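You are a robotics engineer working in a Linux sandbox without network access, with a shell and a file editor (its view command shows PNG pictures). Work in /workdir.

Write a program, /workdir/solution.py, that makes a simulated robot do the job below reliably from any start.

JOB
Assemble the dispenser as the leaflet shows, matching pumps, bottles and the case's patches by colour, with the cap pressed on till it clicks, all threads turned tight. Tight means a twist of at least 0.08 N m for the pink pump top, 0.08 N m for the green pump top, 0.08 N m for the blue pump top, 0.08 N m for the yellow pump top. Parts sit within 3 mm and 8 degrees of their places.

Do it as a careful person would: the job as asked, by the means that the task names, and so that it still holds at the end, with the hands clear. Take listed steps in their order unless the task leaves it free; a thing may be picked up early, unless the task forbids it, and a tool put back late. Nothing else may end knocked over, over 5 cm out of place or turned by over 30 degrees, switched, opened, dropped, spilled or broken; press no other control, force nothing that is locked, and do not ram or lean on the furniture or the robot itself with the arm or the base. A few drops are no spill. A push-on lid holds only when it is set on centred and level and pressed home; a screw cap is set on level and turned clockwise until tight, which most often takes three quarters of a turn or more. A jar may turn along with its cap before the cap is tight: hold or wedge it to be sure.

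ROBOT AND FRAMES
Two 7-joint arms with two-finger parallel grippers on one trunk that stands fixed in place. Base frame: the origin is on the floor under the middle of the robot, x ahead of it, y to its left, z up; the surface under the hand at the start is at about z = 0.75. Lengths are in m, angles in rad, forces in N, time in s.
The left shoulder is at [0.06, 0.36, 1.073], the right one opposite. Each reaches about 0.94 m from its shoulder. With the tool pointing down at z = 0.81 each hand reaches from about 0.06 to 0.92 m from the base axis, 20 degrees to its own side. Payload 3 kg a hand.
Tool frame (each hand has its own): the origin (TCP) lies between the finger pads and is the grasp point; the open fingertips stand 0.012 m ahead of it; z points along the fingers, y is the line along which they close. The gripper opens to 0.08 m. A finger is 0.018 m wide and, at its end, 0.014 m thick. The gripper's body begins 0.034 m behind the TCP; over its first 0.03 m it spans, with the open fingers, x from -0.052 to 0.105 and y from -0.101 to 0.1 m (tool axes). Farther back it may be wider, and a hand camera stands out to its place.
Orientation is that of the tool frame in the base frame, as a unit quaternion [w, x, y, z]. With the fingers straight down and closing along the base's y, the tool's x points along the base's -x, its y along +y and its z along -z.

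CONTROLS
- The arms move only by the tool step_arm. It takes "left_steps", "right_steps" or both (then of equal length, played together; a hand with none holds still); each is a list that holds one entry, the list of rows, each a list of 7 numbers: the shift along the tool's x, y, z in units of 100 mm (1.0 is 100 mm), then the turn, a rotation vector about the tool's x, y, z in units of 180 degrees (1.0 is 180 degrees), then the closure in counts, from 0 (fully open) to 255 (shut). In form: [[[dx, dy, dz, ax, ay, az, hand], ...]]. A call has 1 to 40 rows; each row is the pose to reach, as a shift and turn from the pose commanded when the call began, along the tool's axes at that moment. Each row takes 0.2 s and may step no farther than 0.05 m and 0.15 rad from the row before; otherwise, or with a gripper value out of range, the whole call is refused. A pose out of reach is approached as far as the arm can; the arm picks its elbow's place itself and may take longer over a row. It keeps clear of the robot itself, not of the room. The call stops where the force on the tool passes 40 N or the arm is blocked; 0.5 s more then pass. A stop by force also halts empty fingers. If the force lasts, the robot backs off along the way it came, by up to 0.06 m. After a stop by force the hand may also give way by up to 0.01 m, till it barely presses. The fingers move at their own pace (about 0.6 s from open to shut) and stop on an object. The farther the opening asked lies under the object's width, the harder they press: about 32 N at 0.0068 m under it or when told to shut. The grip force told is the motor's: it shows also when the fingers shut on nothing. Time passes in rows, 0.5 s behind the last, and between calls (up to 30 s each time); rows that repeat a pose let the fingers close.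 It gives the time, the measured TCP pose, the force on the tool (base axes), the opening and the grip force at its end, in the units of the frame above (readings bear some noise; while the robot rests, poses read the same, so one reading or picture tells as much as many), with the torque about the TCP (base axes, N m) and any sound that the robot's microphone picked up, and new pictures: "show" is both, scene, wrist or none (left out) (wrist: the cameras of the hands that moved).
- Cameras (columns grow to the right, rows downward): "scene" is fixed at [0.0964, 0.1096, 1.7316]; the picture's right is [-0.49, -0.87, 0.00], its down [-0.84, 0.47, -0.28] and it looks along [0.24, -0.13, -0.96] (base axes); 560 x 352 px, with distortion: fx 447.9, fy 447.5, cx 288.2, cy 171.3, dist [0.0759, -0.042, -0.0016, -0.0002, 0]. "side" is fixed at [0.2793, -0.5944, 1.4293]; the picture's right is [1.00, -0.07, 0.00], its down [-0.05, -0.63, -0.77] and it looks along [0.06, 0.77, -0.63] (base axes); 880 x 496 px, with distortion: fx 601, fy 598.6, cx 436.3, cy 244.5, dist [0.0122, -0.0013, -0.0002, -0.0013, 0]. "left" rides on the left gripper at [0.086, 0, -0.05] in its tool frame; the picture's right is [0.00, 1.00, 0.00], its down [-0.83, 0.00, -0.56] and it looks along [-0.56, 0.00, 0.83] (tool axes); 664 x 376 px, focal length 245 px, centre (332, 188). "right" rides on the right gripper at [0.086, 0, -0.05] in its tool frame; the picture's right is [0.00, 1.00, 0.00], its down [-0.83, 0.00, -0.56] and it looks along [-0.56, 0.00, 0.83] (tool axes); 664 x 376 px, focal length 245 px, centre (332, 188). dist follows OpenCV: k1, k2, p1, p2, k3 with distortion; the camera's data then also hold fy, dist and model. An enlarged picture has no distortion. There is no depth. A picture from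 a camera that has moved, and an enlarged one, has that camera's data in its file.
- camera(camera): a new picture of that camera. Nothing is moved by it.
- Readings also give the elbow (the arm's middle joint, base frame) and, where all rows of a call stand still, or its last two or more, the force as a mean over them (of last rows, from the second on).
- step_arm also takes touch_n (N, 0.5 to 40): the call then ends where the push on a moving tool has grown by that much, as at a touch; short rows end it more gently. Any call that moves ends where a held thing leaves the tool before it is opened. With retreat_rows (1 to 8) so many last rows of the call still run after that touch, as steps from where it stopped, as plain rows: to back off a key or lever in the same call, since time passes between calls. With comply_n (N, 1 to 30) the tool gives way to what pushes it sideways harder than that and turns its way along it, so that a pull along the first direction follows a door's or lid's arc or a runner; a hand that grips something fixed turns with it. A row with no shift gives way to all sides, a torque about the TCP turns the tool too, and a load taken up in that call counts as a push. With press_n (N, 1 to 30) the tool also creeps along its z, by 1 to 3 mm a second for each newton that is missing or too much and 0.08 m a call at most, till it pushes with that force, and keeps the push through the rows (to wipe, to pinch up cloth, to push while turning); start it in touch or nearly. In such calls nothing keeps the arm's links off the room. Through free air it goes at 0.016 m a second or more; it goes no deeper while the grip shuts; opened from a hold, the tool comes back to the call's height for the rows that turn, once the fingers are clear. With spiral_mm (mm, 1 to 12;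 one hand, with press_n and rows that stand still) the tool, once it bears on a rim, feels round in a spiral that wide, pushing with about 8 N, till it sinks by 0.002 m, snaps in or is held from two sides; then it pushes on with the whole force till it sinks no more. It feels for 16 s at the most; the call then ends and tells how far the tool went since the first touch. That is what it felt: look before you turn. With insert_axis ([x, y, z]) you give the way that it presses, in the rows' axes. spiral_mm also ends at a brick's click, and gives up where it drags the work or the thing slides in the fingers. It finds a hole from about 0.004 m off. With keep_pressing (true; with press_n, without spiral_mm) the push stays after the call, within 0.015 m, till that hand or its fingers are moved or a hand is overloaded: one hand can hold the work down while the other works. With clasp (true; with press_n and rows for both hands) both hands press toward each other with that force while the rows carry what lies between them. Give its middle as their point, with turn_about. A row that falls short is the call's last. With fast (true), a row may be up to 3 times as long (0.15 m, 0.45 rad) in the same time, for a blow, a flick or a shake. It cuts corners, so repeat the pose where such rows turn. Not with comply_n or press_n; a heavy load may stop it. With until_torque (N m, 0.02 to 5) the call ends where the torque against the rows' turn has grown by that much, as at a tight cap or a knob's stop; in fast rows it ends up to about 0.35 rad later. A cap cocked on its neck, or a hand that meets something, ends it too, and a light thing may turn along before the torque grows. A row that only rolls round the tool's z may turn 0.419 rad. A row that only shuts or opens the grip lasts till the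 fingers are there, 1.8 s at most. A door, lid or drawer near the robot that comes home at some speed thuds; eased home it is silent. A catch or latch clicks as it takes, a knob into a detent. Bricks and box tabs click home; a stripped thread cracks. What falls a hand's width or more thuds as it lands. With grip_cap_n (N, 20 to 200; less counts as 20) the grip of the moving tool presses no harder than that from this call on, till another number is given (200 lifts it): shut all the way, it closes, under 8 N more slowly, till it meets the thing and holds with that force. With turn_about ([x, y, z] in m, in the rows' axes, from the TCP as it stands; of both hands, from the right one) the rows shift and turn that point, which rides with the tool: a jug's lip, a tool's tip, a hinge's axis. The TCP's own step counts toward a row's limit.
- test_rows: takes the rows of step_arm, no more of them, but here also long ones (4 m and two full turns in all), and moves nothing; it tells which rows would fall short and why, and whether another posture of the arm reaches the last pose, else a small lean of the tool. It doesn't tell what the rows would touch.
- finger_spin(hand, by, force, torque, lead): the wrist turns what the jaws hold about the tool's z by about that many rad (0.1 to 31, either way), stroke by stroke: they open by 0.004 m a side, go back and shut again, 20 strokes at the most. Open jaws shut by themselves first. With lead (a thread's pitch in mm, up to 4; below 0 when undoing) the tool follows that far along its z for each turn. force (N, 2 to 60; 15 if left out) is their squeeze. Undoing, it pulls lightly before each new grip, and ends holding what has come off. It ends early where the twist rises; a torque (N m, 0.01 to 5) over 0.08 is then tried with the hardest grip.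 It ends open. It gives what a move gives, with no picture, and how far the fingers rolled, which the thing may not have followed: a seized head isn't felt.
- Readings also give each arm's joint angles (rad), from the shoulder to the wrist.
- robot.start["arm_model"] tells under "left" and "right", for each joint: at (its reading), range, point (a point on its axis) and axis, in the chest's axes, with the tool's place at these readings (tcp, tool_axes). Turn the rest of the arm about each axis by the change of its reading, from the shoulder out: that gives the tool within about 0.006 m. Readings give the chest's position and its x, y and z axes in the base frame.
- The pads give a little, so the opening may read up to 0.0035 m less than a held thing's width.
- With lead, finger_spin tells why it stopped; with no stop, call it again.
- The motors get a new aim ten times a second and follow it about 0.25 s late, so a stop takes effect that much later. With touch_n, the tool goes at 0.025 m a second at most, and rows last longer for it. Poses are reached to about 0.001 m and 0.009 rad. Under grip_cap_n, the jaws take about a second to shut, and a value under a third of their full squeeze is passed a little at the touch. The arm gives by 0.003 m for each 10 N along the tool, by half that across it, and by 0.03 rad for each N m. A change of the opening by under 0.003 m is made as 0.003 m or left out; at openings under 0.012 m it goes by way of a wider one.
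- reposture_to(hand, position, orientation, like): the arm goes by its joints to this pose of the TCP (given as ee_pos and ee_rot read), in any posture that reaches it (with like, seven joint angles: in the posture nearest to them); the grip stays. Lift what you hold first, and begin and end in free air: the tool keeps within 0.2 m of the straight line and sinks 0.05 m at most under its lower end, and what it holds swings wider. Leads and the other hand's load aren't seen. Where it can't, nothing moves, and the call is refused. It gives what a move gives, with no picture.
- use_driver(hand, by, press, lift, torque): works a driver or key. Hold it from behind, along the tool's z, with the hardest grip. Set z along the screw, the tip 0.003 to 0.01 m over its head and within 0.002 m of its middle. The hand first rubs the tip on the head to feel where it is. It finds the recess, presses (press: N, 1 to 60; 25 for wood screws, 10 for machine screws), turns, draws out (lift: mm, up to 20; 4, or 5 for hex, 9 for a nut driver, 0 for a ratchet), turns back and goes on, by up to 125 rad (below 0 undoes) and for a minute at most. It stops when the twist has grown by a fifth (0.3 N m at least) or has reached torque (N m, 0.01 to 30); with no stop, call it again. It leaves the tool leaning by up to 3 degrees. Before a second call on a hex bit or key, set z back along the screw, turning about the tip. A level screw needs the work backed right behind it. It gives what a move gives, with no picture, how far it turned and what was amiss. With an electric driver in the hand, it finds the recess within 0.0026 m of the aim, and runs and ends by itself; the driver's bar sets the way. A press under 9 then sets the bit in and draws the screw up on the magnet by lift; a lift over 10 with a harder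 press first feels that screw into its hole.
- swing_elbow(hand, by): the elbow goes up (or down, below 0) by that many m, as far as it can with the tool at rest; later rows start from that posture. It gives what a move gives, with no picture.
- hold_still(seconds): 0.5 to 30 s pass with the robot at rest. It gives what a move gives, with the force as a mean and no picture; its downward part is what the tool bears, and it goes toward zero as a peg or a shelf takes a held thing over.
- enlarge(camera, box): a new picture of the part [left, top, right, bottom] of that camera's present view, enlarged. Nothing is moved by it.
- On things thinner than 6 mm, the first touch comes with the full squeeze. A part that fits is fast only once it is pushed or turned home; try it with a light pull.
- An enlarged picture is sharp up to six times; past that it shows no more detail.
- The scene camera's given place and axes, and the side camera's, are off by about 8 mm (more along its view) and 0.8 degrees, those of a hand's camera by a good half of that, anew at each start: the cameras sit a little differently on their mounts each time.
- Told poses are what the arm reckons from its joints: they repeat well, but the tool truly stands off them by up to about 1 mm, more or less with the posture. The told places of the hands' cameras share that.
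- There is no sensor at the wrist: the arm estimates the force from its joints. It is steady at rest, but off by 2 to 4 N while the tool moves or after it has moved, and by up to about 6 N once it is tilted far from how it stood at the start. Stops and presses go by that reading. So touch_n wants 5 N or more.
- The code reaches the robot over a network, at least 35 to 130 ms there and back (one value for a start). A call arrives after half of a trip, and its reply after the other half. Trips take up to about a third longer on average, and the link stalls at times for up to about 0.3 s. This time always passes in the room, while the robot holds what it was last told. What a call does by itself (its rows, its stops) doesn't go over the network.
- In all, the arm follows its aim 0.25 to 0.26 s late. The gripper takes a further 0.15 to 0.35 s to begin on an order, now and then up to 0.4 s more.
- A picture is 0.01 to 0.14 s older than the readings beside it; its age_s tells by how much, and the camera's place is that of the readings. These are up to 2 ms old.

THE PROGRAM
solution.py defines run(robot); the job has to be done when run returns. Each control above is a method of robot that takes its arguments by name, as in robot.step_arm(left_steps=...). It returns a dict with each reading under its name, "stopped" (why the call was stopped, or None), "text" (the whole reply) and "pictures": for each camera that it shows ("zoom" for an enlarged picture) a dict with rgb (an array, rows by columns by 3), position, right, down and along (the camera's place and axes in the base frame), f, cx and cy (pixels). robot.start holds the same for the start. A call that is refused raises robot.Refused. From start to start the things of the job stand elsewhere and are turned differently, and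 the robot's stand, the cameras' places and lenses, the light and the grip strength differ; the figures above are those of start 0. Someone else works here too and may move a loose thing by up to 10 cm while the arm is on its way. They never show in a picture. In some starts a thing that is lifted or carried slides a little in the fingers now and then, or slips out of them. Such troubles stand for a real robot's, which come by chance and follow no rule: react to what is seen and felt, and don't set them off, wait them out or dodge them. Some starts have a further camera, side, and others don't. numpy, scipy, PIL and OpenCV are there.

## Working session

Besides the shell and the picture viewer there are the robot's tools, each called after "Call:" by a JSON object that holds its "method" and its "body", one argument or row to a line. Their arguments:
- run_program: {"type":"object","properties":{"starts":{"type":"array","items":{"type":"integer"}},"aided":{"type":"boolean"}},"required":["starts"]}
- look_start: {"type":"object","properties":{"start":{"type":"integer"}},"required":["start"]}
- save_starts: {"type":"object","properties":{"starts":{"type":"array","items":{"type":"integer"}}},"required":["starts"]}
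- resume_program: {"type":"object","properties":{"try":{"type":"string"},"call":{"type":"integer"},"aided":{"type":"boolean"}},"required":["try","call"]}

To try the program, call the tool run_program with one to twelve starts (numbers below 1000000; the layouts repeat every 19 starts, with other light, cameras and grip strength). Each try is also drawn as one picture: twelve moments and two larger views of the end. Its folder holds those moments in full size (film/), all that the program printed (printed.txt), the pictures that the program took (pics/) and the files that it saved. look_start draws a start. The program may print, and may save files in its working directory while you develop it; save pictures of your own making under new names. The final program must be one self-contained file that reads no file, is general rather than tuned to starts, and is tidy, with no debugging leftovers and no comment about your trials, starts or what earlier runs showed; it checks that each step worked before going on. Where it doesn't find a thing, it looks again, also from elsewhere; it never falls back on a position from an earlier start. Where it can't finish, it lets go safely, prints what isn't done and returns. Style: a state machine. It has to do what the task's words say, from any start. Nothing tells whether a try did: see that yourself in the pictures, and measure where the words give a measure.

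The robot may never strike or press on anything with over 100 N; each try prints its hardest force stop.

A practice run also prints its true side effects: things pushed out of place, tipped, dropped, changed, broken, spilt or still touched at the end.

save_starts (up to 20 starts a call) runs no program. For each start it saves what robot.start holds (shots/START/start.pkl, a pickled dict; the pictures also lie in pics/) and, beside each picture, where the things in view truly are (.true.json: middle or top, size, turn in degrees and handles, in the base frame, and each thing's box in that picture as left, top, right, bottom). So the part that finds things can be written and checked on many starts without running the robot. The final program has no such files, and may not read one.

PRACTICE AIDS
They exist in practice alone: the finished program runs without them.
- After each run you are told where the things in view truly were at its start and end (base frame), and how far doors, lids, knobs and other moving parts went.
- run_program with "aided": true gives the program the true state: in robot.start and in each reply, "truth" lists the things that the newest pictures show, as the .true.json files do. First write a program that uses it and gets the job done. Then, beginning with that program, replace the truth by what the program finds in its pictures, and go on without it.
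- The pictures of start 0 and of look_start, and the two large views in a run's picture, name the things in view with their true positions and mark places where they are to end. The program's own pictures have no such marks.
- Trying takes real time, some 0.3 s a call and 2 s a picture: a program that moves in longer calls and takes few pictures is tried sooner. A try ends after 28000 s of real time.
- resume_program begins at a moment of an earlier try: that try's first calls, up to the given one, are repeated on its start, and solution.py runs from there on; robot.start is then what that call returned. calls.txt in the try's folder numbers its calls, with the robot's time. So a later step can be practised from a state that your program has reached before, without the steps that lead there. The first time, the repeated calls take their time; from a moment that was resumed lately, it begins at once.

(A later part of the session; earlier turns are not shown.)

```bash
cd /workdir; cat dev/s2.py
```

```text
# ------------------------------------------------------------------------------ vision

CAMERA = Pose([0.0862, 0, -0.0507], Rotation.from_matrix(np.array(
    [[0, 1, 0], [-0.8267, 0, -0.5626], [-0.5626, 0, 0.8267]]).T).as_matrix())
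PICTURE_SIZE = np.array([664, 376])
FOCAL = 245.2


class Lens:
    """What is learnt about a hand camera: how it sits on its mount, and its colour cast."""

    def __init__(self):
        self.error = Pose()
        self.cast = None
        self.calibrated = False


class View:
    """One picture of a hand camera."""

    def __init__(self, picture, lens, opening):
        self.rgb, self.focal, self.lens = picture["rgb"], picture["f"], lens
        self.centre = np.array([picture["cx"], picture["cy"]]) - 0.5
        self.size = np.array(self.rgb.shape[1::-1])
        axes = np.c_[picture["right"], picture["down"], picture["along"]]
        self.told = Pose(picture["position"], Rotation.from_matrix(axes).as_matrix())
        self.tool = self.told @ CAMERA.inverse()
        self.open = self.without(np.ones(self.rgb.shape[:2], np.uint8),         # 1 where the hand is not in the way
                                 [self.tool.apply(corners) for corners in finger_blocks(opening)])
        logs = np.log(cv2.GaussianBlur(self.rgb.astype(np.float32), (0, 0), 0.7) + 4)
        light = logs.mean(axis=2)
        if lens.cast is None:
            tint = logs - light[..., None]
            greys = (light > np.percentile(light, 55)) & (np.abs(tint).max(axis=2) < 0.2)
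            lens.cast = np.median(tint[greys], axis=0) if greys.any() else np.zeros(3, np.float32)
        red, green, blue = np.moveaxis(logs - lens.cast, 2, 0)
        self.plain = np.dstack([light, (red - green) * 0.707, (red + green - 2 * blue) * 0.408])
        self.maps = {}

    @property
    def camera(self):
        return self.told @ self.lens.error

    def project(self, points):
        camera = self.camera
        local = (points - camera.pos) @ camera.rot
        return local[..., :2] / np.maximum(local[..., 2:], MM) * self.focal + self.centre

    def rays(self, pixels):
        flat = (pixels - self.centre) / self.focal
        return np.concatenate([flat, np.ones_like(flat[..., :1])], axis=-1) @ self.camera.rot.T

    def map(self, material):
        """How much each pixel looks like the material, from 0 to 1."""
        if material not in self.maps:
            self.maps[material] = np.rint(self.make_map(material) * 255).astype(np.uint8)
        return self.maps[material] / np.float32(255)

    def make_map(self, material):
        light, reddish, yellowish = np.moveaxis(self.plain, 2, 0)
        hue, strength = np.arctan2(yellowish, reddish), np.hypot(reddish, yellowish)

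        def near(degrees, width):
            return ramp(np.abs(wrap(hue - degrees * DEG)) / DEG, width + 12, width)

        if material == "yellow":
            return ramp(yellowish - 2.6 * reddish, 0.08, 0.36) * near(85, 18)
        if material == "wood":
            bright = ramp(light - np.percentile(light, 70), -1.3, -0.9)
            return ramp(strength, 0.1, 0.32) * near(66, 10) * bright * (1 - self.map("yellow"))
        if material == "pink":
            return ramp(strength, 0.06, 0.24) * near(3, 22) * ramp(strength, 0.95, 0.7)
        if material == "green":
            return ramp(strength, 0.07, 0.24) * near(151, 34)
        return ramp(strength, 0.06, 0.26) * near(243, 25)

    def blocked(self, point_sets):
        """The same view, less what lies within the outlines of these convex point sets."""
        view = copy.copy(self)
        view.open = self.without(self.open, point_sets)
        return view

    def without(self, image, point_sets):
        """The image with the outlines of these convex point sets blanked, and a little more."""
        image = image.copy()
        for points in point_sets:
            hull = cv2.convexHull(self.project(points).round().astype(np.int32))
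            margin = 1.5 * MM * self.focal / np.linalg.norm(points[0] - self.told.pos)
            cv2.fillConvexPoly(image, hull, 0)
            cv2.polylines(image, [hull], True, 0, int(2 * margin) + 1)
        return image

    def read(self, image, pixels):
        """The image's values at these pixels; 0 outside of the picture."""
        column = np.clip(pixels[..., 0] + 0.5, -1, self.size[0]).astype(int)
        row = np.clip(pixels[..., 1] + 0.5, -1, self.size[1]).astype(int)
        inside = (pixels.min(axis=-1) >= 0) & (column < self.size[0]) & (row < self.size[1])
        return image[row * inside, column * inside] * inside


def matched_features(views):
    """Rows of two view numbers and one feature's ray in each of those cameras' axes."""
    sift = cv2.SIFT_create(1500, contrastThreshold=0.02, enable_precise_upscale=True)
    features = []
    for view in views:
        keys, codes = sift.detectAndCompute(cv2.cvtColor(view.rgb, cv2.COLOR_RGB2GRAY), None)
        features.append(([(np.array(key.pt) - view.centre) / view.focal for key in keys], codes))
    rows = []
    for i, j in itertools.combinations(range(len(views)), 2):
        (first, first_codes), (second, second_codes) = features[i], features[j]
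        if np.linalg.norm(views[i].told.pos - views[j].told.pos) < 0.02 or min(len(first), len(second)) < 2:
            continue
        for best, other in cv2.BFMatcher().knnMatch(first_codes, second_codes, k=2):
            if best.distance < 0.75 * other.distance:
                rows.append((i, j, *first[best.queryIdx], 1, *second[best.trainIdx], 1))
    return np.array(rows).reshape(-1, 8)


def calibrate(lens, views):
    """Find how the camera sits on its mount, so that matched features' rays meet.

    Returns the points where they meet."""
    rows = matched_features(views)
    first, second = rows[:, :2].T.astype(int)
    told_pos, told_rot = np.array([v.told.pos for v in views]), np.array([v.told.rot for v in views])
    focals = np.array([view.focal for view in views])

    def rays(error):
        pos, rot = told_pos + told_rot @ error[:3], told_rot @ turn(error[3:])
        return (pos, rot, np.einsum("nij,nj->ni", rot[first], rows[:, 2:5]),
                np.einsum("nij,nj->ni", rot[second], rows[:, 5:8]))

    def misses(error):
        pos, rot, a, b = rays(error)
        base = pos[second] - pos[first]
        across_a, across_b = np.cross(base, a), np.cross(base, b)
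        in_b = np.einsum("nij,ni->nj", rot[second], across_a)[:, :2] / focals[second, None]
        in_a = np.einsum("nij,ni->nj", rot[first], across_b)[:, :2] / focals[first, None]
        return (across_a * b).sum(axis=1) / np.sqrt((in_a ** 2).sum(axis=1) + (in_b ** 2).sum(axis=1))

    if len(rows) < 100:
        return np.zeros((0, 3))
    error = np.zeros(6)
    for scale in (4, 1, 0.3):
        error = least_squares(misses, error, loss="cauchy", f_scale=scale, x_scale=MM).x
    good = np.abs(misses(error)) < 1
    if good.sum() >= 100:
        lens.error, lens.calibrated = Pose(error[:3], turn(error[3:])), True
    pos, _, a, b = rays(error)
    across = np.cross(a, b)
    depth = (np.cross(pos[second] - pos[first], b) * across).sum(axis=1) / (across ** 2).sum(axis=1)
    good &= (depth > 0.05) & (np.linalg.norm(across, axis=1) > 0.15)
    return (pos[first] + a * depth[:, None])[good]


def chunks(count, size=4000):
    return [slice(start, start + size) for start in range(0, count, size)]


def spot_scores(shape, places, rotations, views, maps):
    """How well the shape's spots match the pictures' colours at each of these poses, up to 1."""
    gained, possible = np.zeros((2, len(places)))
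    for view, view_maps in zip(views, maps):
        for material, weight, points, normal in shape.spots:
            for chunk in chunks(len(places)):
                world = places[chunk, None] + points @ rotations[chunk].swapaxes(1, 2)
                pixels = view.project(world)
                seen = view.read(view.open, pixels).astype(float)
                if normal is not None:
                    facing = (unit(view.camera.pos - world[:, 0]) * (rotations[chunk] @ normal)).sum(axis=1)
                    seen *= np.clip(facing, 0, 0.5)[:, None] * 2
                gained[chunk] += weight * (view.read(view_maps[material], pixels) * seen).sum(axis=1)
                possible[chunk] += max(weight, 0) * seen.sum(axis=1)
    return gained / np.maximum(possible, 0.4 * possible.max() + 1e-9)


def distinct(scores, middles, axes, distance, count):
    """The numbers of the best scores, leaving out those that are much the same as a better one."""
    best = []
    for index in np.argsort(-scores)[:3000]:
        near = np.linalg.norm(middles[best] - middles[index], axis=1) < distance
        if not (near & (axes[best] @ axes[index] > 0.5)).any():
            best.append(index)
        if len(best) == count:
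            break
    return best


def search(shape, floors, turns, views, allowed, explained=(), count=3, leaning=False, effort=1):
    """The likeliest poses of a shape anywhere in the views, with their scores.

    It rests with its lowest point on one of the floors, turned in about one of these ways;
    if it is leaning, its slope and height may differ from those.  What other things explain doesn't count."""
    rng = np.random.default_rng(0)

    def unexplained(view, material):
        parts = [part for thing in explained for part in thing.parts(material, view.told.pos)]
        return view.without(view.map(material), parts).astype(np.float16)

    def depths(rotations):
        return -np.concatenate([(rotations[chunk, 2] @ shape.points.T).min(axis=1) for chunk in chunks(len(rotations))])

    materials = {spot[0] for spot in shape.spots}
    maps = [{material: unexplained(view, material) for material in materials} for view in views]
    anchors = [(material, points) for material, weight, points, _ in shape.spots if weight > 0]
    drawn = []
    for (view, view_maps), (material, anchor) in itertools.product(zip(views, maps), anchors):
        pixels = np.argwhere(view_maps[material] > 0.6)[:, ::-1]
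        if len(pixels):
            draws = min(20 * len(pixels), 16000 // (len(views) * len(anchors))) * effort
            rays = view.rays(rng.choice(pixels, draws))
            floor, rotations = rng.choice(floors, draws), rng.choice(turns, draws)
            offsets = np.einsum("nij,nj->ni", rotations, rng.choice(anchor, draws))
            far = (floor + depths(rotations) + offsets[:, 2] - view.camera.pos[2]) / np.minimum(rays[:, 2], -0.05)
            drawn.append((view.camera.pos + rays * far[:, None] - offsets, rotations, floor))
    if not drawn:
        return []
    places, rotations, floor = (np.concatenate(column) for column in zip(*drawn))
    for spread in (1, 0.5, 0.25, None):
        places[:, 2] = floor + depths(rotations)
        middles = places + rotations @ shape.middle
        keep = allowed(places + rotations @ anchors[0][1].mean(axis=0))
        places, rotations, middles, floor = places[keep], rotations[keep], middles[keep], floor[keep]
        if not len(places):
            return []
        scores = spot_scores(shape, places, rotations, views, maps)
        best = distinct(scores, middles, rotations[:, :, 2], 0.4 * shape.radius, 9 + 3 * effort if spread else count)
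        if spread is None:
            return [(scores[i], Pose(places[i], rotations[i])) for i in best]
        noise = rng.normal(size=(len(best), 300 if leaning else 80, 5)) * [1, 1, 1, leaning, leaning] * spread
        noise[:, 0] = 0
        best, noise = np.repeat(best, noise.shape[1]), noise.reshape(-1, 5)
        rotations = turn(noise[:, 2:3] * Z * 8 * DEG) @ rotations[best] @ turn(noise[:, 3:4] * Y * 8 * DEG)
        places = middles[best] + noise[:, :3] * [1, 1, 0] * 0.1 * shape.radius - rotations @ shape.middle
        floor = np.maximum(floor[best] + noise[:, 4] * 4 * MM, TABLE)


def outline_scores(shape, places, rotations, views, explained):
    """How well a box's edges match edges in the pictures at each of these poses."""
    half, height = shape.points[:, 0].max(), shape.points[:, 2].max()
    one_side = [([half, along * half, z], Y) for along, z in
                ((-0.6, height), (0, height), (0.6, height), (-0.4, 0), (0.4, 0))]
    one_side += [([0.96 * half, 0.96 * half, share * height], Z) for share in (0.3, 0.7)]
    points, tangents = np.vstack([np.array(one_side) @ turn(Z * k * 90 * DEG) for k in range(4)]).swapaxes(0, 1)
    solids = [piece for thing in explained for piece in thing.pieces]
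    gained, possible = np.zeros((2, len(places)))
    for view in views:
        plain = cv2.GaussianBlur(view.plain, (0, 0), 0.8)
        right, down = (cv2.Sobel(plain, -1, *order) / 2 for order in ((1, 0), (0, 1)))
        slopes = [np.linalg.norm(right * np.sin(a) - down * np.cos(a), axis=2) for a in np.arange(8) * np.pi / 8]
        slack = np.ones([2 * int(3 * MM * view.focal / (view.told.pos[2] - TABLE)) + 1] * 2)
        edges = [ramp(cv2.GaussianBlur(slopes[k] - 1.5 * slopes[k - 4], (0, 0), 1.2), 0, 0.05) for k in range(8)]
        edges = np.array([cv2.dilate(view.without(edge, solids), slack) for edge in edges])
        for chunk in chunks(len(places)):
            world = places[chunk, None] + points @ rotations[chunk].swapaxes(1, 2)
            pixels = view.project(world)
            along = view.project(world + tangents * MM @ rotations[chunk].swapaxes(1, 2)) - pixels
            kind = np.rint(np.arctan2(along[..., 1], along[..., 0]) * 8 / np.pi).astype(int) % 8
            column, row = np.moveaxis(np.clip(pixels + 0.5, 0, view.size - 1).astype(int), 2, 0)
            seen = view.read(view.open, pixels)
            gained[chunk] += (edges[kind, row, column] * seen).sum(axis=1)
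            possible[chunk] += seen.sum(axis=1)
    return gained / np.maximum(possible, 0.5 * possible.max() + 1e-9)


def along_loop(points, eye, spacing):
    """Points along a closed line, evenly spaced as the eye sees it, and its direction at each."""
    sides = np.roll(points, -1, axis=0) - points
    lengths = np.linalg.norm(np.cross(sides, unit(points + sides / 2 - eye)), axis=1)
    ends = np.cumsum(lengths)
    walked = np.arange(spacing / 2, ends[-1], spacing)
    side = np.searchsorted(ends, walked)
    shares = 1 - (ends[side] - walked) / lengths[side]
    return points[side] + sides[side] * shares[:, None], unit(sides[side])


def visible_edges(shape, pose, view, others):
    """For each material: points on the shape's edges that show in the view, and the
    directions in the picture in which the material ends there."""
    eye = pose.inverse().apply(view.camera.pos)
    loops = []
    for solid in shape.solids:
        if solid.material:
            pixels = view.project(pose.apply(solid.points)).astype(np.float32)
            loops.append((solid, solid.points[cv2.convexHull(pixels, returnPoints=False)[:, 0]], 1))
    loops += [(mark, mark.points, mark.sign) for mark in shape.marks
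              if unit(eye - mark.points[0]) @ mark.normal > 0.2]
    spacing = np.clip(shape.radius / 35, 1.5 * MM, 4 * MM)
    edges = {}
    for owner, loop, sign in loops:
        points, directions = along_loop(loop, eye, spacing)
        keep = np.ones(len(points), bool)
        if isinstance(owner, Solid) and owner.material in COLOURS:
            keep &= ~owner.glares(eye, points, directions)
        for solid in shape.solids:
            if solid is not owner:
                merges = isinstance(owner, Solid) and solid.material == owner.material
                keep &= ~solid.hides(eye, points, 9 if merges else 0.995)
        area = cv2.contourArea(view.project(pose.apply(loop)).astype(np.float32), True)
        edges.setdefault(owner.material, []).append(
            np.c_[points, directions * sign * np.sign(area)][keep])
    for material, rows in edges.items():
        rows = np.vstack(rows)
        points = pose.apply(rows[:, :3])
        pixels = view.project(points)
        keep = (view.read(view.open, pixels) > 0) & ((pixels > 4) & (pixels < view.size - 5)).all(axis=1)
        for thing in others:
            local = thing.pose.inverse()
            for solid in thing.shape.solids:
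                keep &= ~solid.hides(local.apply(view.camera.pos), local.apply(points), 0.99)
        if keep.any():
            tangents = unit(view.project(points + rows[:, 3:] @ pose.rot.T * 0.1 * MM) - pixels)[keep]
            yield material, points[keep], pixels[keep], np.c_[tangents[:, 1], -tangents[:, 0]]


PROFILE = np.arange(-23, 24)


def edge_peaks(view, material, pixels, normals, steps):
    """Along each normal: how strong an edge there is at each step, and exactly where."""
    line = pixels[:, None] + normals[:, None] * (steps[:, None] * PROFILE)[..., None]
    lines = [(line + aside * normals[:, None, ::-1] * [1, -1]).astype(np.float32)
             for aside in (-2.4, -0.8, 0.8, 2.4)]

    def fall(image, gap):
        values = np.mean([cv2.remap(image, line, None, cv2.INTER_LINEAR, borderMode=cv2.BORDER_REPLICATE)
                          for line in lines], axis=0)
        return values[:, :-2 * gap] - values[:, 2 * gap:]

    contrast = fall(view.plain, 2)
    contrast = contrast[..., 0] if material == "light" else np.linalg.norm(contrast, axis=2)
    before, here, after = contrast[:, :-2], contrast[:, 1:-1], contrast[:, 2:]
    if material == "plain":
        strength = ramp(here, 0.02, 0.12)
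    elif material == "clear":           # on an even ground, fainter edges count
        strength = ramp(here / np.clip(np.percentile(here, 75) / 0.05, 0.6, 1), 0.02, 0.12)
    elif material == "light":
        strength = ramp(here, 0.03, 0.25)
    else:
        strength = ramp(fall(view.map(material), 3), 0.05, 0.4)
    offset = np.clip((before - after) / (2 * (before - 2 * here + after) - 1e-9), -0.5, 0.5)
    return strength * ((here >= before) & (here > after)), PROFILE[3:-3] + offset


def fit(shape, guess, views, spread, others=(), pivot=None, axes=None):
    """Move a shape from the guessed pose till its edges lie on those in the views.

    spread: how far the guess may be off, in mm and degrees, along and about the axes
    through the pivot.  Returns the pose and the share of its edges that were found."""
    rng = np.random.default_rng(0)
    spread = np.array(spread, float) * ([MM] * 3 + [DEG] * 3)
    pivot = guess.pos if pivot is None else pivot
    axes = np.eye(3) if axes is None else axes

    def posed(change):
        shift, rotation = (change * spread).reshape(2, 3) @ axes.T
        return guess.turned(rotation, pivot).shifted(shift)

    reach = max(spread[:3].max(), spread[3:].max() * shape.radius, 2 * MM)
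    change, quality = np.zeros(6), 0.0
    for stage, blur in enumerate(np.geomspace(reach / 2.5, 0.5 * MM, 4)):
        pose, pieces = posed(change), []
        nudges = [posed(change + 1e-3 * one) @ pose.inverse() for one in np.eye(6)]
        for view in views:
            for material, points, pixels, normals in visible_edges(shape, pose, view, others):
                scale = view.focal / ((points - view.camera.pos) @ view.camera.axis)
                steps = np.maximum(0.7, blur * scale / 2)
                slopes = np.stack([((view.project(nudge.apply(points)) - pixels) * normals).sum(axis=1)
                                   for nudge in nudges], axis=1) * 1e3 / steps[:, None]
                trust = steps ** 2 / (0.6 ** 2 + (0.25 * MM * scale) ** 2) / 10
                pieces.append((slopes, trust, *edge_peaks(view, material, pixels, normals, steps)))
        if sum(len(piece[1]) for piece in pieces) < 15:
            return guess, 0.0
        slopes, trust, strength, where = (np.concatenate(column) for column in zip(*pieces))
        step = np.zeros(6)
        if stage < 2:
            trials = np.vstack([np.zeros(6), rng.normal(size=(1500, 6)) * (1.2, 0.45)[stage]])
            some = rng.permutation(len(slopes))[:500]
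            gains = (strength[some, None] * np.exp(-(PROFILE[:, None] - where[some, None]) ** 2 / 8)).max(axis=2)
            lands = np.clip(np.rint(trials @ slopes[some].T), PROFILE[0], PROFILE[-1]).astype(int) - PROFILE[0]
            scores = gains[np.arange(len(some)), lands].mean(axis=1) - 0.004 * ((change + trials) ** 2).sum(axis=1)
            step = trials[scores.argmax()]
        for _ in range(6):
            pull = strength * np.exp(-(where - (slopes @ step)[:, None]) ** 2 / 8)
            target = (pull * where).sum(axis=1) / (pull.sum(axis=1) + 1e-9)
            weighted = slopes.T * (pull.max(axis=1) * trust)
            step = np.linalg.solve(weighted @ slopes + np.eye(6), weighted @ target - change)
        change, quality = change + step, pull.max(axis=1).mean()
    return posed(change), quality
```

```bash
cd /workdir; cat dev/s3.py
```

```text
# --------------------------------------------------------------------------- the table

class Leaflet:
    """The leaning leaflet, as an obstacle.  Its pose is that of the middle of its lower edge."""

    HALF_WIDTH, LEAN, HEIGHT, DEPTH = 0.21, 0.153, 0.265, 0.195

    def __init__(self, pose, margin):
        self.pose, self.margin = pose, margin

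    @classmethod
    def among(cls, points, views):
        """Find the leaning plane on which most of these points lie, then its edges in the views."""
        points = points[(points[:, 2] > TABLE + 0.02) & (points[:, 2] < TABLE + 0.3)]
        best = (0, None, None)
        for yaw in np.arange(-30, 30, 0.5) * DEG:
            foot = points[:, :2] @ [np.cos(yaw), np.sin(yaw)] - (points[:, 2] - TABLE) * cls.LEAN / cls.HEIGHT
            on_plane = np.abs(foot - foot[::5, None]) < 2 * MM
            if on_plane.size and on_plane.sum(axis=1).max() > best[0]:
                chosen = on_plane[on_plane.sum(axis=1).argmax()]
                best = (chosen.sum(), upright(Z * TABLE, yaw) @ Pose(X * np.median(foot[chosen])), chosen)
        count, pose, chosen = best
        if count < 30:
            return None
        along = np.sort(pose.inverse().apply(points[chosen])[:, 1])
        within = np.searchsorted(along, along + 2 * cls.HALF_WIDTH)
        first = (within - np.arange(len(along))).argmax()
        pose = pose @ Pose(Y * (along[first] + along[within[first] - 1]) / 2)
        face = np.array([(share * cls.LEAN, side * cls.HALF_WIDTH, share * cls.HEIGHT)
                         for share, side in ((0, -1), (0, 1), (1, 1), (1, -1))])
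        sheet = Shape([Solid(None, face + X * MM, face + X * 2 * MM)],
                      [Mark("plain", face, unit(np.array([-cls.HEIGHT, 0, cls.LEAN])))])
        guesses = [pose @ Pose(Y * aside) for aside in np.arange(-40, 41, 10) * MM]
        found, quality = max((fit(sheet, guess, views, (2, 5, 0, 0, 0, 0.3), axes=pose.rot) for guess in guesses),
                             key=lambda result: result[1])
        return cls(found, 0.01) if quality > 0.45 else cls(pose, 0.03)

    def height(self, points):
        """Its height over the table above these points."""
        back, along = np.moveaxis(self.pose.inverse().apply(points)[..., :2], -1, 0)
        covered = (np.abs(along) < self.HALF_WIDTH + self.margin) & (back > 0) & (back < self.DEPTH)
        return covered * (np.minimum(back / self.LEAN, 1) * self.HEIGHT + 2 * MM)


class Table:
    """What is known about the things on the table, and the ways to find them in pictures."""

    def __init__(self):
        self.leaflet = None
        self.bare = None
        self.board = Thing("board", board_shape(), 0.4)
        self.rack = Thing("rack", rack_shape(), 0.45)
        self.case = Thing("case", case_shape(), 0.42)
        self.cap = Thing("cap", cap_shape(), 0.57)
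        self.bottles = {colour: Thing(colour + " bottle", bottle_shape(colour), colour=colour) for colour in COLOURS}
        self.pumps = {colour: Thing(colour + " pump", pump_shape(colour), colour=colour) for colour in COLOURS}
        self.tight = set()
        self.cap_tumbled = False        # if so, its ends may be mixed up: they look alike

    def all_things(self):
        return [self.board, self.rack, self.case, *self.bottles.values(), *self.pumps.values(), self.cap]

    def things(self, *but):
        """The things on the table whose poses are known."""
        return [thing for thing in self.all_things()
                if thing.pose is not None and not thing.held and thing not in but]

    def opaque(self, *but):
        return self.things(self.cap, *but)

    def is_pump(self, thing):
        return thing in self.pumps.values()

    def is_dispenser(self, thing):
        """Is it a bottle with its pump screwed tight?"""
        return thing.colour in self.tight

    def home(self, thing):
        """What the thing goes into, and its place there."""
        if thing is self.cap:
            return self.case, Z * CAP_SEAT
        if self.is_pump(thing):
            return self.bottles[thing.colour], Z * PUMP_LOOSE
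        return self.case, np.array([*np.multiply(CELLS[thing.colour], CELL_OFFSET), CASE_FLOOR])

    def at_home(self, thing):
        host, place = self.home(thing)
        known = self.things()
        near = 7 * MM if self.is_pump(thing) else CELL_OFFSET       # the case slides a little as it takes a bottle
        return (thing in known and host in known and thing.stands
                and np.linalg.norm(host.pose.apply(place) - thing.pose.pos) < near)

    def note_arrivals(self):
        """A pump on its bottle is one thing with it from now on, and a dispenser goes along with the case."""
        for colour, bottle in self.bottles.items():
            pump = self.pumps.get(colour)
            if pump is not None and self.at_home(pump):
                nozzle = pump.pose.yaw - THREAD_TURN - bottle.pose.yaw      # where it will point once it is tight
                bottle.put(spun(bottle.pose, nozzle - wrap(nozzle, 90 * DEG)))
                bottle.shape = dispenser_shape(colour, PUMP_LOOSE)
                del self.pumps[colour]
            elif self.is_dispenser(bottle) and self.at_home(bottle):
                bottle.put(Pose(self.home(bottle)[1]), self.case)

    def in_socket(self, thing):
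        if not {thing, self.board}.issubset(self.things()) or not thing.stands:
            return False
        gaps = self.board.pose.apply(SOCKETS) - thing.pose.pos
        return np.linalg.norm(gaps[:, :2], axis=1).min() < 12 * MM and abs(gaps[0, 2]) < 6 * MM

    def strays(self):
        """Bottles that go into sockets ahead of their turn: those that could be knocked over,
        and those that lie where the dispensers in the case would bar the hand."""
        return [bottle for bottle in self.bottles.values()
                if bottle.pose is not None and not self.is_dispenser(bottle) and not self.in_socket(bottle)
                and (bottle.stands or np.linalg.norm(bottle.middle - (self.case.pose or Pose()).pos) < 0.14)]

    @property
    def middle(self):
        """The middle of the work."""
        return self.board.pose.pos - Y * 0.08

    def allowed(self, points):
        """Where a thing of the job may be: near the board, and not just a picture on the leaflet."""
        if self.board.pose is None:
            return np.linalg.norm(points - [0.5, 0, TABLE], axis=1) < 0.65
        near = np.linalg.norm(points - self.middle, axis=1) < 0.5
        if self.leaflet is None:
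            return near
        sheet = self.leaflet.height(points)
        return near & (sheet < np.maximum(0.02, points[:, 2] - TABLE - 0.012))

    def tops_under(self, point):
        """The heights of the table and of the wooden parts that are under this point, or nearly."""
        tops = [TABLE]
        for host in {self.board, self.rack}.intersection(self.things()):
            local = host.pose.inverse().apply(point)
            for points in (solid.points for solid in host.shape.solids if solid.material == "wood"):
                if np.linalg.norm((local - np.clip(local, points.min(axis=0), points.max(axis=0)))[:2]) < 8 * MM:
                    tops.append(TABLE + points[:, 2].max())
        return np.array(tops)

    def rested(self, thing, pose):
        """The pose as it must be if the thing stands or lies flat on a known top; otherwise None."""
        if pose.tilt < 7 * DEG:
            rot = turn(Z * pose.yaw)
        elif pose.tilt > 173 * DEG and thing is self.cap:
            rot = turn(Z * heading(pose.rot[:, 0])) @ turn(X * np.pi)
        elif abs(pose.tilt - 90 * DEG) < 5 * DEG and not self.is_pump(thing):
            rot = lying(heading(pose.axis))
        else:
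            return None
        level = Pose(pose.apply(thing.shape.middle) - rot @ thing.shape.middle, rot)
        foot = level.pos[2] if pose.tilt < 7 * DEG else level.apply(thing.shape.points)[:, 2].min()
        rise = min(self.tops_under(level.apply(thing.shape.middle)) - foot, key=abs)
        return level.shifted(Z * rise) if abs(rise) < 4.5 * MM else None

    def measure(self, thing, guess, views, shift=3, others=()):
        """Fit a thing near a guess that may be off by that many mm.

        Returns its pose and the share of its edges that were found."""
        def fitted(start, *spread):
            return fit(thing.shape, start, views, spread, self.opaque(thing) + list(others),
                       start.apply(thing.shape.middle))

        yaw = 0 if self.is_pump(thing) else shift * MM / np.abs(thing.shape.points[:, :2]).max() / DEG
        tries = []
        if 25 * DEG < guess.tilt < 155 * DEG:
            yaw = 2 * shift
            pose, quality = fitted(guess, shift, shift, 2, 4, 4, yaw)
            tries.append((levelled(pose, DEG if self.is_pump(thing) else 90 * DEG), quality))
        elif thing not in (self.board, self.rack, self.case):
            tries.append(fitted(guess, shift, shift, 1.5, 3, 3, yaw))
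        rested = self.rested(thing, tries[0][0] if tries else guess)
        if rested is not None:
            pose, quality = fitted(rested, shift, shift, 0, 0, 0, yaw)
            tries.append((pose, quality + 0.08))
        return max(tries, key=lambda result: result[1], default=(guess, 0.0))

    def note(self, thing, pose):
        """Note where a thing is seen.  A bottle that waits for its pump stands square to its socket."""
        thing.put(pose)
        if thing in self.bottles.values() and thing.colour in self.pumps and self.in_socket(thing):
            thing.put(spun(pose, wrap(self.board.pose.yaw - pose.yaw, 90 * DEG)))

    def confirm(self, thing, views, shift=3, others=()):
        """Is the thing still about where it was?  If so, note its pose as it is now seen."""
        pose, quality = self.measure(thing, thing.pose, views, shift, others)
        if quality >= thing.least_quality:
            self.note(thing, pose)
        return quality >= thing.least_quality

    def in_sight(self, thing, view, others):
        edges = visible_edges(thing.shape, thing.pose, view, self.opaque(thing) + list(others))
        return sum(len(points) for _, points, _, _ in edges) >= 25

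    def height_error(self, views):
        """How much higher than they are the standing things appear in these views."""
        rises = [fit(thing.shape, thing.pose, views, (3, 3, 3, 0, 0, 0), self.opaque(thing))[0].pos - thing.pose.pos
                 for thing in self.opaque() if thing.pose.tilt < 0.01 * DEG]
        return np.mean(rises, axis=0)[2] if len(rises) > 3 else 0.0

    def find(self, thing, views):
        """Search the views for a thing, and note its pose, or None."""
        thing.put(None)
        self.cap_tumbled |= thing is self.cap and thing.handled
        best, shift = 0, 8 if thing in (self.board, self.rack) else 4
        for score, guess in self.candidates(thing, views):
            pose, quality = self.measure(thing, guess, views, shift)
            if thing is not self.board:
                quality -= max(0, np.linalg.norm(pose.pos - self.middle) - 0.4) + 0.05 * (pose.tilt > 25 * DEG)
            if score > 0.4 and quality >= thing.least_quality and score + quality > best:
                best = score + quality
                self.note(thing, pose)

    def update(self, views):
        """Bring all that lies free on the table up to date."""
        free = [thing for thing in self.all_things() if thing.host is None]
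        lost = [thing for thing in free if thing.pose is None or not self.confirm(thing, views)]
        for thing in lost:
            thing.put(None)
        for thing in lost:
            if thing is self.board or self.board.pose is not None:
                self.find(thing, views)
        if self.board.pose is not None:
            self.note_arrivals()
            self.bare = BareTable(self, views)

    def candidates(self, thing, views):
        """Likely poses of a thing, with their scores."""
        ways = np.arange(0, 360, 15) * DEG
        floors = [TABLE, TABLE + BOARD_TOP]

        def found(floors, turns, count=3, **options):
            explained = [] if thing is self.board else self.opaque(self.board, self.rack)
            explained += [self.board] * (thing is self.rack)
            return search(thing.shape, floors, np.array(turns), views, self.allowed, explained, count, **options)

        if thing in (self.board, self.rack):
            return found([TABLE], [turn(Z * yaw) for yaw in np.arange(-80, 81, 10) * DEG], 4, effort=4)
        if thing is self.case:
            turns = [turn(Z * way) for way in ways]
            return found([TABLE], turns) + found([TABLE + BOARD_TOP], turns, 1)
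        host, place = self.home(thing)
        at_home = [(0.5, host.pose @ Pose(place))] if thing.handled and host.pose is not None else []
        if thing is self.cap:
            return at_home + self.cap_candidates(views)
        if self.is_pump(thing):
            rot = (self.rack.pose or Pose()).rot
            likely = [(score, Pose(pose.pos, rot)) for score, pose in found([TABLE + RACK_TOP - PUMP_TUBE], [rot], 2)]
        else:
            likely = found(floors, [np.eye(3)], 2)
            likely += [(score, spun(pose, yaw * DEG)) for score, pose in likely[:1] for yaw in (30, 60)]
        likely += found(floors, [lying(way) for way in ways])
        if thing.handled or max([score for score, _ in likely], default=0) < 0.7:
            slants = [turn(Z * way) @ turn(Y * tilt * DEG) for way in ways for tilt in range(15, 175, 12)]
            tops = TABLE + np.array([0, 0, BOARD_TOP, SOCKET_TOP, CASE_RIM - 0.015, CASE_RIM, RACK_TOP])
            leaning = found(tops, slants, leaning=True, effort=4)
            for score, pose in leaning[:1]:         # the spots tell little of which end is which, and of its roll
                ends = (pose, pose.turned(pose.rot[:, 1] * np.pi, pose.apply(thing.shape.middle)))
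                leaning += [(score, spun(end, roll * DEG)) for end in ends for roll in (0, 30, 60)][1:]
            likely += leaning
        return at_home + likely

    def cap_candidates(self, views):
        """The cap has no colour of its own, so its outline is tried all over the table."""
        board = self.board
        local = block(range(-220, 160, 5), range(-400, 360, 5), [0])
        local = local[self.allowed(board.pose.apply(local) + X * 0.038)]
        for thing in self.opaque(board):
            own = (thing.pose.inverse() @ board.pose).apply(local)
            nearest = np.clip(own, thing.shape.points.min(axis=0), thing.shape.points.max(axis=0))
            local = local[np.linalg.norm(own - nearest, axis=1) > 0.02]
        half = board.shape.points.max(axis=0)
        outward = (local - np.clip(local, -half, half)) @ board.pose.rot.T
        gap = np.linalg.norm(outward, axis=1, keepdims=True)
        slope = (gap < 0.04) * BOARD_TOP / (gap + 0.035)        # it leans where it overhangs the board
        feet, leans = board.pose.apply(local) + Z * slope * 0.035, turn(np.cross(Z, unit(outward)) * slope)
        turns = [turn(Z * yaw) for yaw in np.arange(0, 90, 10) * DEG]
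        turns += [lying(way) for way in np.arange(0, 180, 10) * DEG] * self.cap_tumbled
        places = np.vstack([feet + leans @ self.cap.shape.resting(np.zeros(3), rot).pos for rot in turns])
        rotations = np.vstack([leans @ rot for rot in turns])
        wide = [view for view in views if view.focal < 1.5 * FOCAL]
        scores = outline_scores(self.cap.shape, places, rotations, wide, self.opaque(board))
        bare = BareTable(self, views)
        scores -= 0.25 * (bare.extent[tuple(bare.cells(places).T)] == 0)        # the table's edge would pass for it
        return [(scores[i], Pose(places[i], rotations[i]))
                for i in distinct(scores, places, rotations[:, :, 2], 0.015, 10)]


class BareTable:
    """A map, in 1 mm cells, of where the pictures show nothing but the table's top, and of how far that reaches."""

    SIZE, COARSE = np.array([800, 1200]), 4

    def __init__(self, table, views):
        self.middle, self.corner = table.middle, table.middle[:2] - [0.35, 0.62]
        cells = np.indices(self.SIZE // self.COARSE).transpose(1, 2, 0) * self.COARSE + self.COARSE / 2
        self.points = np.dstack([self.corner + cells * MM, np.full(cells.shape[:2], TABLE)])
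        solids = [piece for thing in table.things() for piece in thing.pieces]
        votes = seen = 0
        for view in views:
            plain = cv2.GaussianBlur(view.plain, (0, 0), 1.0)
            light = plain[..., 0]
            rough = np.hypot(cv2.Sobel(light, -1, 1, 0), cv2.Sobel(light, -1, 0, 1)) / 8
            even = (cv2.dilate(rough, np.ones((3, 3))) < 0.025) & (np.hypot(plain[..., 1], plain[..., 2]) < 0.12)
            even &= light > np.percentile(light, 80) - 0.9
            pixels = view.project(self.points)
            in_sight = view.read(view.without(view.open, solids), pixels)
            votes, seen = votes + in_sight * view.read(even, pixels), seen + in_sight
        bare = (votes > 0.6 * seen).astype(np.uint8)
        self.mask = np.kron(bare, np.ones((self.COARSE, self.COARSE), np.uint8))
        patches = cv2.connectedComponents(bare)[1]              # those apart from the board's may be other furniture
        joined = bare * np.isin(patches, patches[np.linalg.norm(self.points - table.board.pose.pos, axis=2) < 0.15])
        top = np.vstack([self.points[joined > 0], table.board.points])
        self.extent = cv2.fillConvexPoly(np.zeros_like(self.mask), self.outline(top), 1)
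        for thing in table.things(table.board, table.rack):     # what they hide or shade is bare, too
            cv2.fillConvexPoly(self.mask, self.outline(thing.points), 1)
            cv2.polylines(self.mask, [self.outline(thing.points)], True, 1, 70)

    def cells(self, points):
        return np.clip(((points[..., :2] - self.corner) / MM).astype(int), 0, self.SIZE - 1)

    def outline(self, points):
        return cv2.convexHull(self.cells(points)[:, ::-1].astype(np.int32))


class Relief:
    """The height of everything on the table, for keeping the hand and its load clear."""

    MARGINS = np.array([1.5, 3, 6, 12]) * MM
    UNKNOWN = 0.03                  # the height taken for whatever else lies on the table

    def __init__(self, table, without=None):
        self.bare = table.bare
        heights = np.where(self.bare.mask, 0, self.UNKNOWN).astype(np.float32)
        pieces = [piece for thing in table.things(without) for piece in thing.pieces]
        for points in sorted(pieces, key=lambda points: points[:, 2].max()):
            cv2.fillConvexPoly(heights, self.bare.outline(points), float(points[:, 2].max() - TABLE))
        if table.leaflet is not None:
            sheet = np.kron(table.leaflet.height(self.bare.points), np.ones((self.bare.COARSE,) * 2))
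            heights = np.maximum(heights, sheet.astype(np.float32))
        self.heights, self.grown, grown_by = heights, [], 0
        for margin in self.MARGINS:
            more = int(margin / MM) - grown_by
            heights = cv2.dilate(heights, cv2.getStructuringElement(cv2.MORPH_ELLIPSE, (2 * more + 1,) * 2))
            self.grown.append(heights + TABLE + margin)
            grown_by += more

    def lift(self, points, level=-1):
        """How far these points must rise to be clear by that level's margin."""
        row, column = self.bare.cells(points).T
        return (self.grown[level][row, column] - points[:, 2]).max()

    def blocked(self, points):
        """The share of these points that lie inside of something."""
        row, column = self.bare.cells(points).T
        return np.mean(self.heights[row, column] + TABLE > points[:, 2])

    def level(self, points):
        """How many of the margins these points keep."""
        row, column = self.bare.cells(points).T
        return sum((grown[row, column] <= points[:, 2]).all() for grown in self.grown)

    def free_spots(self, radius, near, count):
        """Places on the bare table with that much room round them, the nearest first."""
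        room = cv2.distanceTransform((self.heights == 0).astype(np.uint8), cv2.DIST_L2, 5) * self.bare.extent
        spots = np.argwhere(room[::30, ::30] * MM > radius) * 30 * MM + self.bare.corner
        spots = np.c_[spots, np.full(len(spots), TABLE)]
        spots = spots[np.linalg.norm(spots - self.bare.middle, axis=1) < 0.42]
        return spots[np.argsort(np.linalg.norm(spots - near, axis=1))[:count]]
```

```bash
cd /workdir; sed -n 60,400p dev/s4.py; ls runs/034_start316; grep -n -i -E "finger_spin" runs/034_start316/calls.txt | cut -c1-300
```

```text
            wrist = pose.pos - self.HAND_LENGTH * pose.axis - self.HAND_OFFSET * offset
            out = wrist - self.shoulder
            reach, outward = np.linalg.norm(out), unit(out * [1, 1, 0])
            cosine = (self.FOREARM ** 2 + reach ** 2 - self.UPPER_ARM ** 2) / (2 * self.FOREARM * reach)
            slope = np.arcsin(out[2] / reach) - np.arccos(np.clip(cosine, -1, 1)) - self.FOREARM_DIP
            forearm = outward * np.cos(slope) + Z * np.sin(slope)
        inward = wrap(slope - np.arctan2(pose.axis[2], pose.axis @ outward))
        return wrist, inward, np.arcsin(pose.axis[1] * outward[0] - pose.axis[0] * outward[1])

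    def bulk(self, pose):
        """Points on the hand's body and under the wrist, with the tool at that pose."""
        return np.vstack([pose.apply(HAND_POINTS), self.posture(pose)[0] + block((-60, 0, 60), (-60, 0, 60), [-60])])

    def strain(self, pose):
        """A cost for how awkward the tool's pose is; infinite where it is out of reach."""
        if pose.axis[2] > -np.cos(54 * DEG) or abs(pose.rot[2, 1]) > 0.4:
            return np.inf
        wrist, inward, aside = self.posture(pose)
        reach, span = np.linalg.norm(wrist - self.shoulder), np.linalg.norm((wrist - self.shoulder)[:2])
        yaw = self.yaw(pose)
        roll = abs(yaw - heading(pose.pos - self.shoulder) - self.roll_middle)
        if span < 0.21 or reach > 0.716 or inward < -0.6 or roll > self.ROLL_RANGE:
            return np.inf
        return (40 * max(0, reach - 0.67) + 25 * max(0, 0.28 - span) + 3 * max(0, 0.2 - inward)
                + 0.8 * abs(aside) + 0.1 * abs(yaw) + max(0, roll - 2.3))

    def path(self, start, end, step=0.04, angle=0.13):
        """Poses on the straight way to the end, turning the way round that the wrist can."""
        first, last = self.yaw(start), self.yaw(end)
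        lean = turn(-Z * first) @ start.rot
        bend = turn_vector(turn(-Z * last) @ end.rot @ lean.T)
        count = np.ceil(max(np.linalg.norm(end.pos - start.pos) / step,
                            (abs(last - first) + np.linalg.norm(bend)) / angle, 1e-6))
        return [Pose(start.pos + (end.pos - start.pos) * t,
                     turn(Z * (first + (last - first) * t)) @ turn(bend * t) @ lean)
                for t in np.arange(1, count + 1) / count]

    def rows(self, poses):
        """The poses as rows; their turns count on past half a turn."""
        here, rows, last = self.pose.inverse(), [], np.zeros(3)
        for local in (here @ pose for pose in poses):
            short = turn_vector(local.rot)
            last = min(short, short - 2 * np.pi * unit(short), key=lambda way: np.linalg.norm(way - last))
            rows.append([*map(float, local.pos * 10), *map(float, last / np.pi), self.closure])
        return rows

    def play(self, rows, **options):
        return self.call("step_arm", **{self.name + "_steps": [rows]}, **options)["stopped"]

    def follow(self, poses, **options):
        """Go through the poses, one row each, as far as the arm can.  Returns what stopped it, or None."""
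        while poses:
            rows = list(itertools.takewhile(lambda row: np.linalg.norm(row[3:6]) < 0.9, self.rows(poses[:40])))
            if not rows or np.linalg.norm(rows[0][:3]) > 0.5 or np.linalg.norm(rows[0][3:6]) > 0.15 / np.pi:
                break
            stopped = self.play(rows, **options)
            if stopped:
                return stopped
            poses = poses[len(rows):]
        return None

    def go(self, *targets, step=0.04, tolerance=8 * MM):
        """Move in straight lines through free air, pausing at each target."""
        poses = []
        for start, end in zip((self.pose, *targets), targets):
            poses += self.path(start, end, step) + [end]
        stopped = self.follow(poses)
        if stopped:
            raise Setback(f"the {self.name} arm was stopped: {stopped}")
        if np.linalg.norm(self.pose.apply(Z * 0.05) - targets[-1].apply(Z * 0.05)) > tolerance:
            raise Setback(f"the {self.name} arm fell short")

    def settle(self, target, tolerance):
        """Go to the target and correct what remains across the table, as far as the arm can."""
        self.go(target, step=0.02)
        for _ in range(3):
            miss = self.pose.pos - target.pos
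            if np.linalg.norm(miss[:2]) < tolerance:
                break
            self.go(target.shifted(0.3 * miss))

    def feel(self, target, force=6, step=4 * MM):
        """Move slowly till the target or a touch."""
        return self.follow(self.path(self.pose, target, step), touch_n=force)

    def lower(self, target, slack):
        """Feel the way to the target; a first touch may be a false one.  Did it get that near?"""
        for force in (6, 8):
            self.feel(target, force)
            if self.pose.pos[2] - target.pos[2] < slack:
                return True
        return False

    def reaches(self, *targets):
        """Would the arm get through these poses, from where it is?"""
        poses = []
        for start, end in zip((self.pose, *targets), targets):
            poses += self.path(start, end, 0.4, 0.8)
        reply = self.call("test_rows", **{self.name + "_steps": [self.rows(poses[:40])]})
        return not reply.get(self.name + " hand would fall short")

    @property
    def wound_up(self):
        """Has the upper arm drifted far round its own axis?"""
        return abs(self.reading[self.name + "_joint angles"][2]) > 1.1

    def unwind(self):
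        """Go to the ready pose, in the posture that the arm had at first.  Begin high over everything."""
        x, y, z, w = map(float, Rotation.from_matrix(self.ready.rot).as_quat())
        stopped = self.call("reposture_to", hand=self.name, position=self.ready.pos.tolist(), orientation=[w, x, y, z],
                            like=self.robot.start[self.name + "_joint angles"])["stopped"]
        if stopped:
            raise Setback(f"the {self.name} arm was stopped: {stopped}")

    @property
    def closure(self):
        return int(np.clip(round(255 * (1 - self.asked_opening / self.OPEN)), 0, 255))

    def open_to(self, opening):
        self.asked_opening = opening
        self.play([[0, 0, 0, 0, 0, 0, self.closure]])

    def look(self, points=None, share=1.0):
        """A picture of that share of the camera's field or, given points, of the part that shows them."""
        middle = PICTURE_SIZE / 2
        if points is not None:
            local = (self.pose @ CAMERA @ self.lens.error).inverse().apply(points)
            pixels = np.clip(local[:, :2] / np.maximum(local[:, 2:], MM) * FOCAL + middle, 0, PICTURE_SIZE)
            low, high = pixels.min(axis=0) - 10, pixels.max(axis=0) + 10
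            middle, share = (low + high) / 2, max(((high - low) / PICTURE_SIZE).max(), 0.2)
        if share > 0.9:
            picture = self.call("camera", camera=self.name)["pictures"][self.name]
        else:
            half = PICTURE_SIZE / 2 * share
            middle = np.clip(middle, half, PICTURE_SIZE - half)
            box = [int(round(value)) for value in (*(middle - half), *(middle + half))]
            picture = self.call("enlarge", camera=self.name, box=box)["pictures"]["zoom"]
        view = View(picture, self.lens, self.opening)
        self.correction = self.told.inverse() @ view.tool
        return view

    @staticmethod
    def viewpoint(point, yaw, pitch, height):
        """The tool's pose, at that height, from which the camera looks straight at the point."""
        rot = pointing_down(yaw * DEG, pitch * DEG)
        along, offset = rot @ CAMERA.axis, rot @ CAMERA.pos
        return Pose(point + along * (height + offset[2] - point[2]) / along[2] - offset, rot)


# ---------------------------------------------------------------------- grasps and goals

Grasp = namedtuple("Grasp", "cost tool width opening")      # tool: its pose in the thing's frame


def grasp_at(height, yaw, pitch, width, opening, cost=0.0, aside=0.0):
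    """A grasp on the thing's axis, or that far aside of it toward the camera; in mm and degrees."""
    place = Z * height - turn(Z * yaw * DEG) @ X * aside
    return Grasp(cost + abs(pitch) / 30, Pose(place * MM, pointing_down(yaw * DEG, pitch * DEG)),
                 width * MM, opening * MM)


def release_opening(grasp):
    """The least opening for letting go.  A nozzle that points at a finger needs more, or it is hooked."""
    nozzle = grasp.width < 20 * MM and abs(grasp.tool.rot[0, 1]) > 0.8
    return min(round(grasp.width + (15 if nozzle else 8) * MM, 3), Arm.OPEN)


def finger_reach(pitch):
    """How far the fingertips' corners reach under the grasp point, in mm."""
    return 11 * np.cos(pitch * DEG) + 9 * np.sin(abs(pitch) * DEG)


def collar_grasps(collar_height):
    """Grasps on the collar of an upright pump whose lower edge is at that height."""
    askew = {15: 0.6, 30: 0.3, 60: 0.3, 75: 0.6} if collar_height else {}      # a bottle's side would glare
    return [grasp_at(collar_height / MM + 3.2 + finger_reach(pitch), yaw, pitch, 19, 36,
                     abs(aside) / 10 + askew.get(yaw % 90, 0) + max(0, pitch - 20) / 15, aside)
            for yaw in range(0, 360, 15) for pitch in (0, 15, 30, 45, 52, -15, -30, -38, -45)
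            for aside in ((0, 5, -5) if collar_height and abs(pitch) < 20 else (0,))]


def body_grasps(pitches):
    return [grasp_at(68, yaw, pitch, 22.6, opening, cost) for yaw in range(0, 360, 90)
            for pitch in pitches for opening, cost in ((40, 0), (31, 0.3))]


def neck_grasps():
    return [grasp_at(92.5, yaw, 0, 14.4, 28, 1.0) for yaw in range(0, 360, 15)]


def screwing_grasp(yaw):
    return grasp_at(PUMP_LOOSE / MM + 14, yaw, 0, 19, 34)


def cap_grasps():
    return [grasp_at(54, yaw, pitch, 57.8, opening, cost + abs(pitch) / 8) for yaw in range(0, 360, 90)
            for pitch in (0, 12, -12) for opening, cost in ((80, 0), (70, 0.5))]


def probing_grasps():
    """Shut fingertips set on the middle of the cap's top."""
    return [grasp_at(69 + finger_reach(pitch), yaw, pitch, 0, 0) for yaw in range(0, 360, 15) for pitch in (0, 12, -12)]


def raising_grasps(height, width, opening):
    """Slanting grasps on a lying thing, with which the hand can also hold it upright."""
    return [grasp_at(height, 0, -pitch, width, opening, aside=max(0, finger_reach(90 - pitch) + 3.5 - width / 2))
            for pitch in (40, 45, 49, 53)]


def shifting_grasps(heights, width, opening):
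    """Grasps from above on a lying or leaning thing, with which it can be laid down flat."""
    grasps = []
    for height, side, slant, higher in itertools.product(heights, (1, -1), range(-44, 45, 11), (0, 2.5)):
        aside = side * (max(0, finger_reach(slant) + 3.5 - width / 2, width / 2 - 12) + higher)
        grasp = grasp_at(height, 90 - 90 * side, side * (slant - 90), width, opening, aside=aside)
        grasps.append(grasp._replace(cost=3 + abs(slant) / 12 + higher))
    return grasps


def rolled(grasps):
    """These grasps on a round thing, also from a little to either side."""
    return [grasp._replace(cost=grasp.cost + abs(roll) / 10, tool=upright((0, 0, 0), roll * DEG) @ grasp.tool)
            for grasp in grasps for roll in (0, 10, -10, 20, -20)]


def overturned(grasps, middle):
    """These grasps on the other end of a square thing, from each of its sides."""
    return [grasp._replace(tool=spun(Pose().turned(X * np.pi, middle), roll) @ grasp.tool)
            for grasp in grasps for roll in QUARTERS]


def dragging_grasps(heights, thickness):
    """Shut fingertips, or their lower edge, set on top of a lying thing."""
    grasps = []
    for height, yaw, pitch in itertools.product(heights, range(0, 360, 15), (0, 10, -10, 20, -20, 30, 38, 45)):
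        rot = lying(0).T @ pointing_down(yaw * DEG, pitch * DEG)
        tip = np.array([-9 * np.sign(pitch), 0, 11.5])
        grasps.append(Grasp(abs(pitch) / 15, Pose(([-thickness / 2, 0, height] - rot @ tip) * MM, rot), 0.0, 0.0))
    return grasps


class Goal:
    """A place for a thing, in a host's frame or, with no host, in the base frame.

    looks: the heights above the place at which the hand stops to look and correct.
    slack: how far short of the place the thing may stop and still count as in."""

    def __init__(self, place, host=None, looks=(20 * MM,), slack=25 * MM, cost=0.0):
        self.place, self.host, self.looks, self.slack, self.cost = place, host, looks, slack, cost

    @property
    def pose(self):
        if self.host is None:
            return self.place
        pose = self.host.pose @ self.place
        return upright(pose.pos, pose.yaw)

    @property
    def mouth(self):
        """Points round the part of the host that takes the thing."""
        points = self.host.points
        return points[np.linalg.norm((points - self.pose.pos)[:, :2], axis=1) < 0.075]


def socket_goal(board, place, cost=0.0):
    return Goal(place, board, (42 * MM,), 6 * MM, cost)


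def cheapest(choices, count):
    return sorted((choice for choice in choices if choice[0] < np.inf), key=lambda choice: choice[0])[:count]


def worst_cost(choices, count):
    """What a further choice has to beat to get among the cheapest that many."""
    return choices[-1][0] if len(choices) == count else np.inf


class Planner:
    """Chooses a grasp and a goal for a thing, such that the hand is clear and the arm at ease."""

    FINGER_COSTS = (np.inf, 1.5, 0.5, 0.1, 0)       # by the number of margins kept
    HAND_COSTS = (np.inf, np.inf, 2.5, 0.7, 0)

    def __init__(self, table, thing):
        self.thing, self.relief = thing, Relief(table, without=thing)

    def cost(self, arm, tool, opening):
        cost = self.FINGER_COSTS[self.relief.level(tool.apply(finger_points(opening)))]
        if cost < np.inf:
            cost += arm.strain(tool)
        if cost < np.inf:
            cost += self.HAND_COSTS[self.relief.level(arm.bulk(tool))]
        return cost

    def least_cost(self, arm, grasps, pose):
        """The cost of the best of these grasps on the thing at that pose."""
        least = np.inf
        for grasp in grasps:
            if grasp.cost < least:
                least = min(least, grasp.cost + self.cost(arm, pose @ grasp.tool, grasp.opening))
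        return least

    def goal_cost(self, arm, grasp, goal):
        tool = goal.pose @ grasp.tool
        cost = goal.cost + self.cost(arm, tool, release_opening(grasp))
        if cost < np.inf and goal.host is not None:
            eye, mouth = tool.apply(CAMERA.pos) + Z * goal.looks[-1], goal.pose.pos + Z * goal.looks[-1]
            cost += 1.0 * (self.relief.lift(eye + (mouth - eye) * np.linspace(0, 0.8, 15)[:, None], 0) > 0)
        return cost

    def choices(self, arm, grasps, goals):
        """The ten best (cost, grasp, goal), the best first, with several grasps among them."""
        picks = [(grasp.cost + (0 if self.thing.held else self.cost(arm, self.thing.pose @ grasp.tool, grasp.opening)),
                  grasp) for grasp in grasps]
        picks = cheapest(picks, len(picks))
        goals = [goal for goal in goals if goal.cost < np.inf]
        best = []
        for cost, grasp in picks:
            if not goals or cost + min(goal.cost for goal in goals) >= worst_cost(best, 10):
                break
            bounds = [cost + goal.cost + arm.strain(goal.pose @ grasp.tool) for goal in goals]
            own, most = [], max(2, 10 // len(picks))
            for bound, goal in sorted(zip(bounds, goals), key=lambda pair: pair[0]):
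                if bound >= min(worst_cost(own, most), worst_cost(best, 10)):
                    break
                own = cheapest(own + [(cost + self.goal_cost(arm, grasp, goal), grasp, goal)], most)
            best = cheapest(best + own, 10)
        return best
calls.txt
film
film.png
pics
printed.txt
solution.py
54:54 139.0 s finger_spin
119:119 259.2 s finger_spin
179:179 373.3 s finger_spin
311:311 589.2 s finger_spin
```

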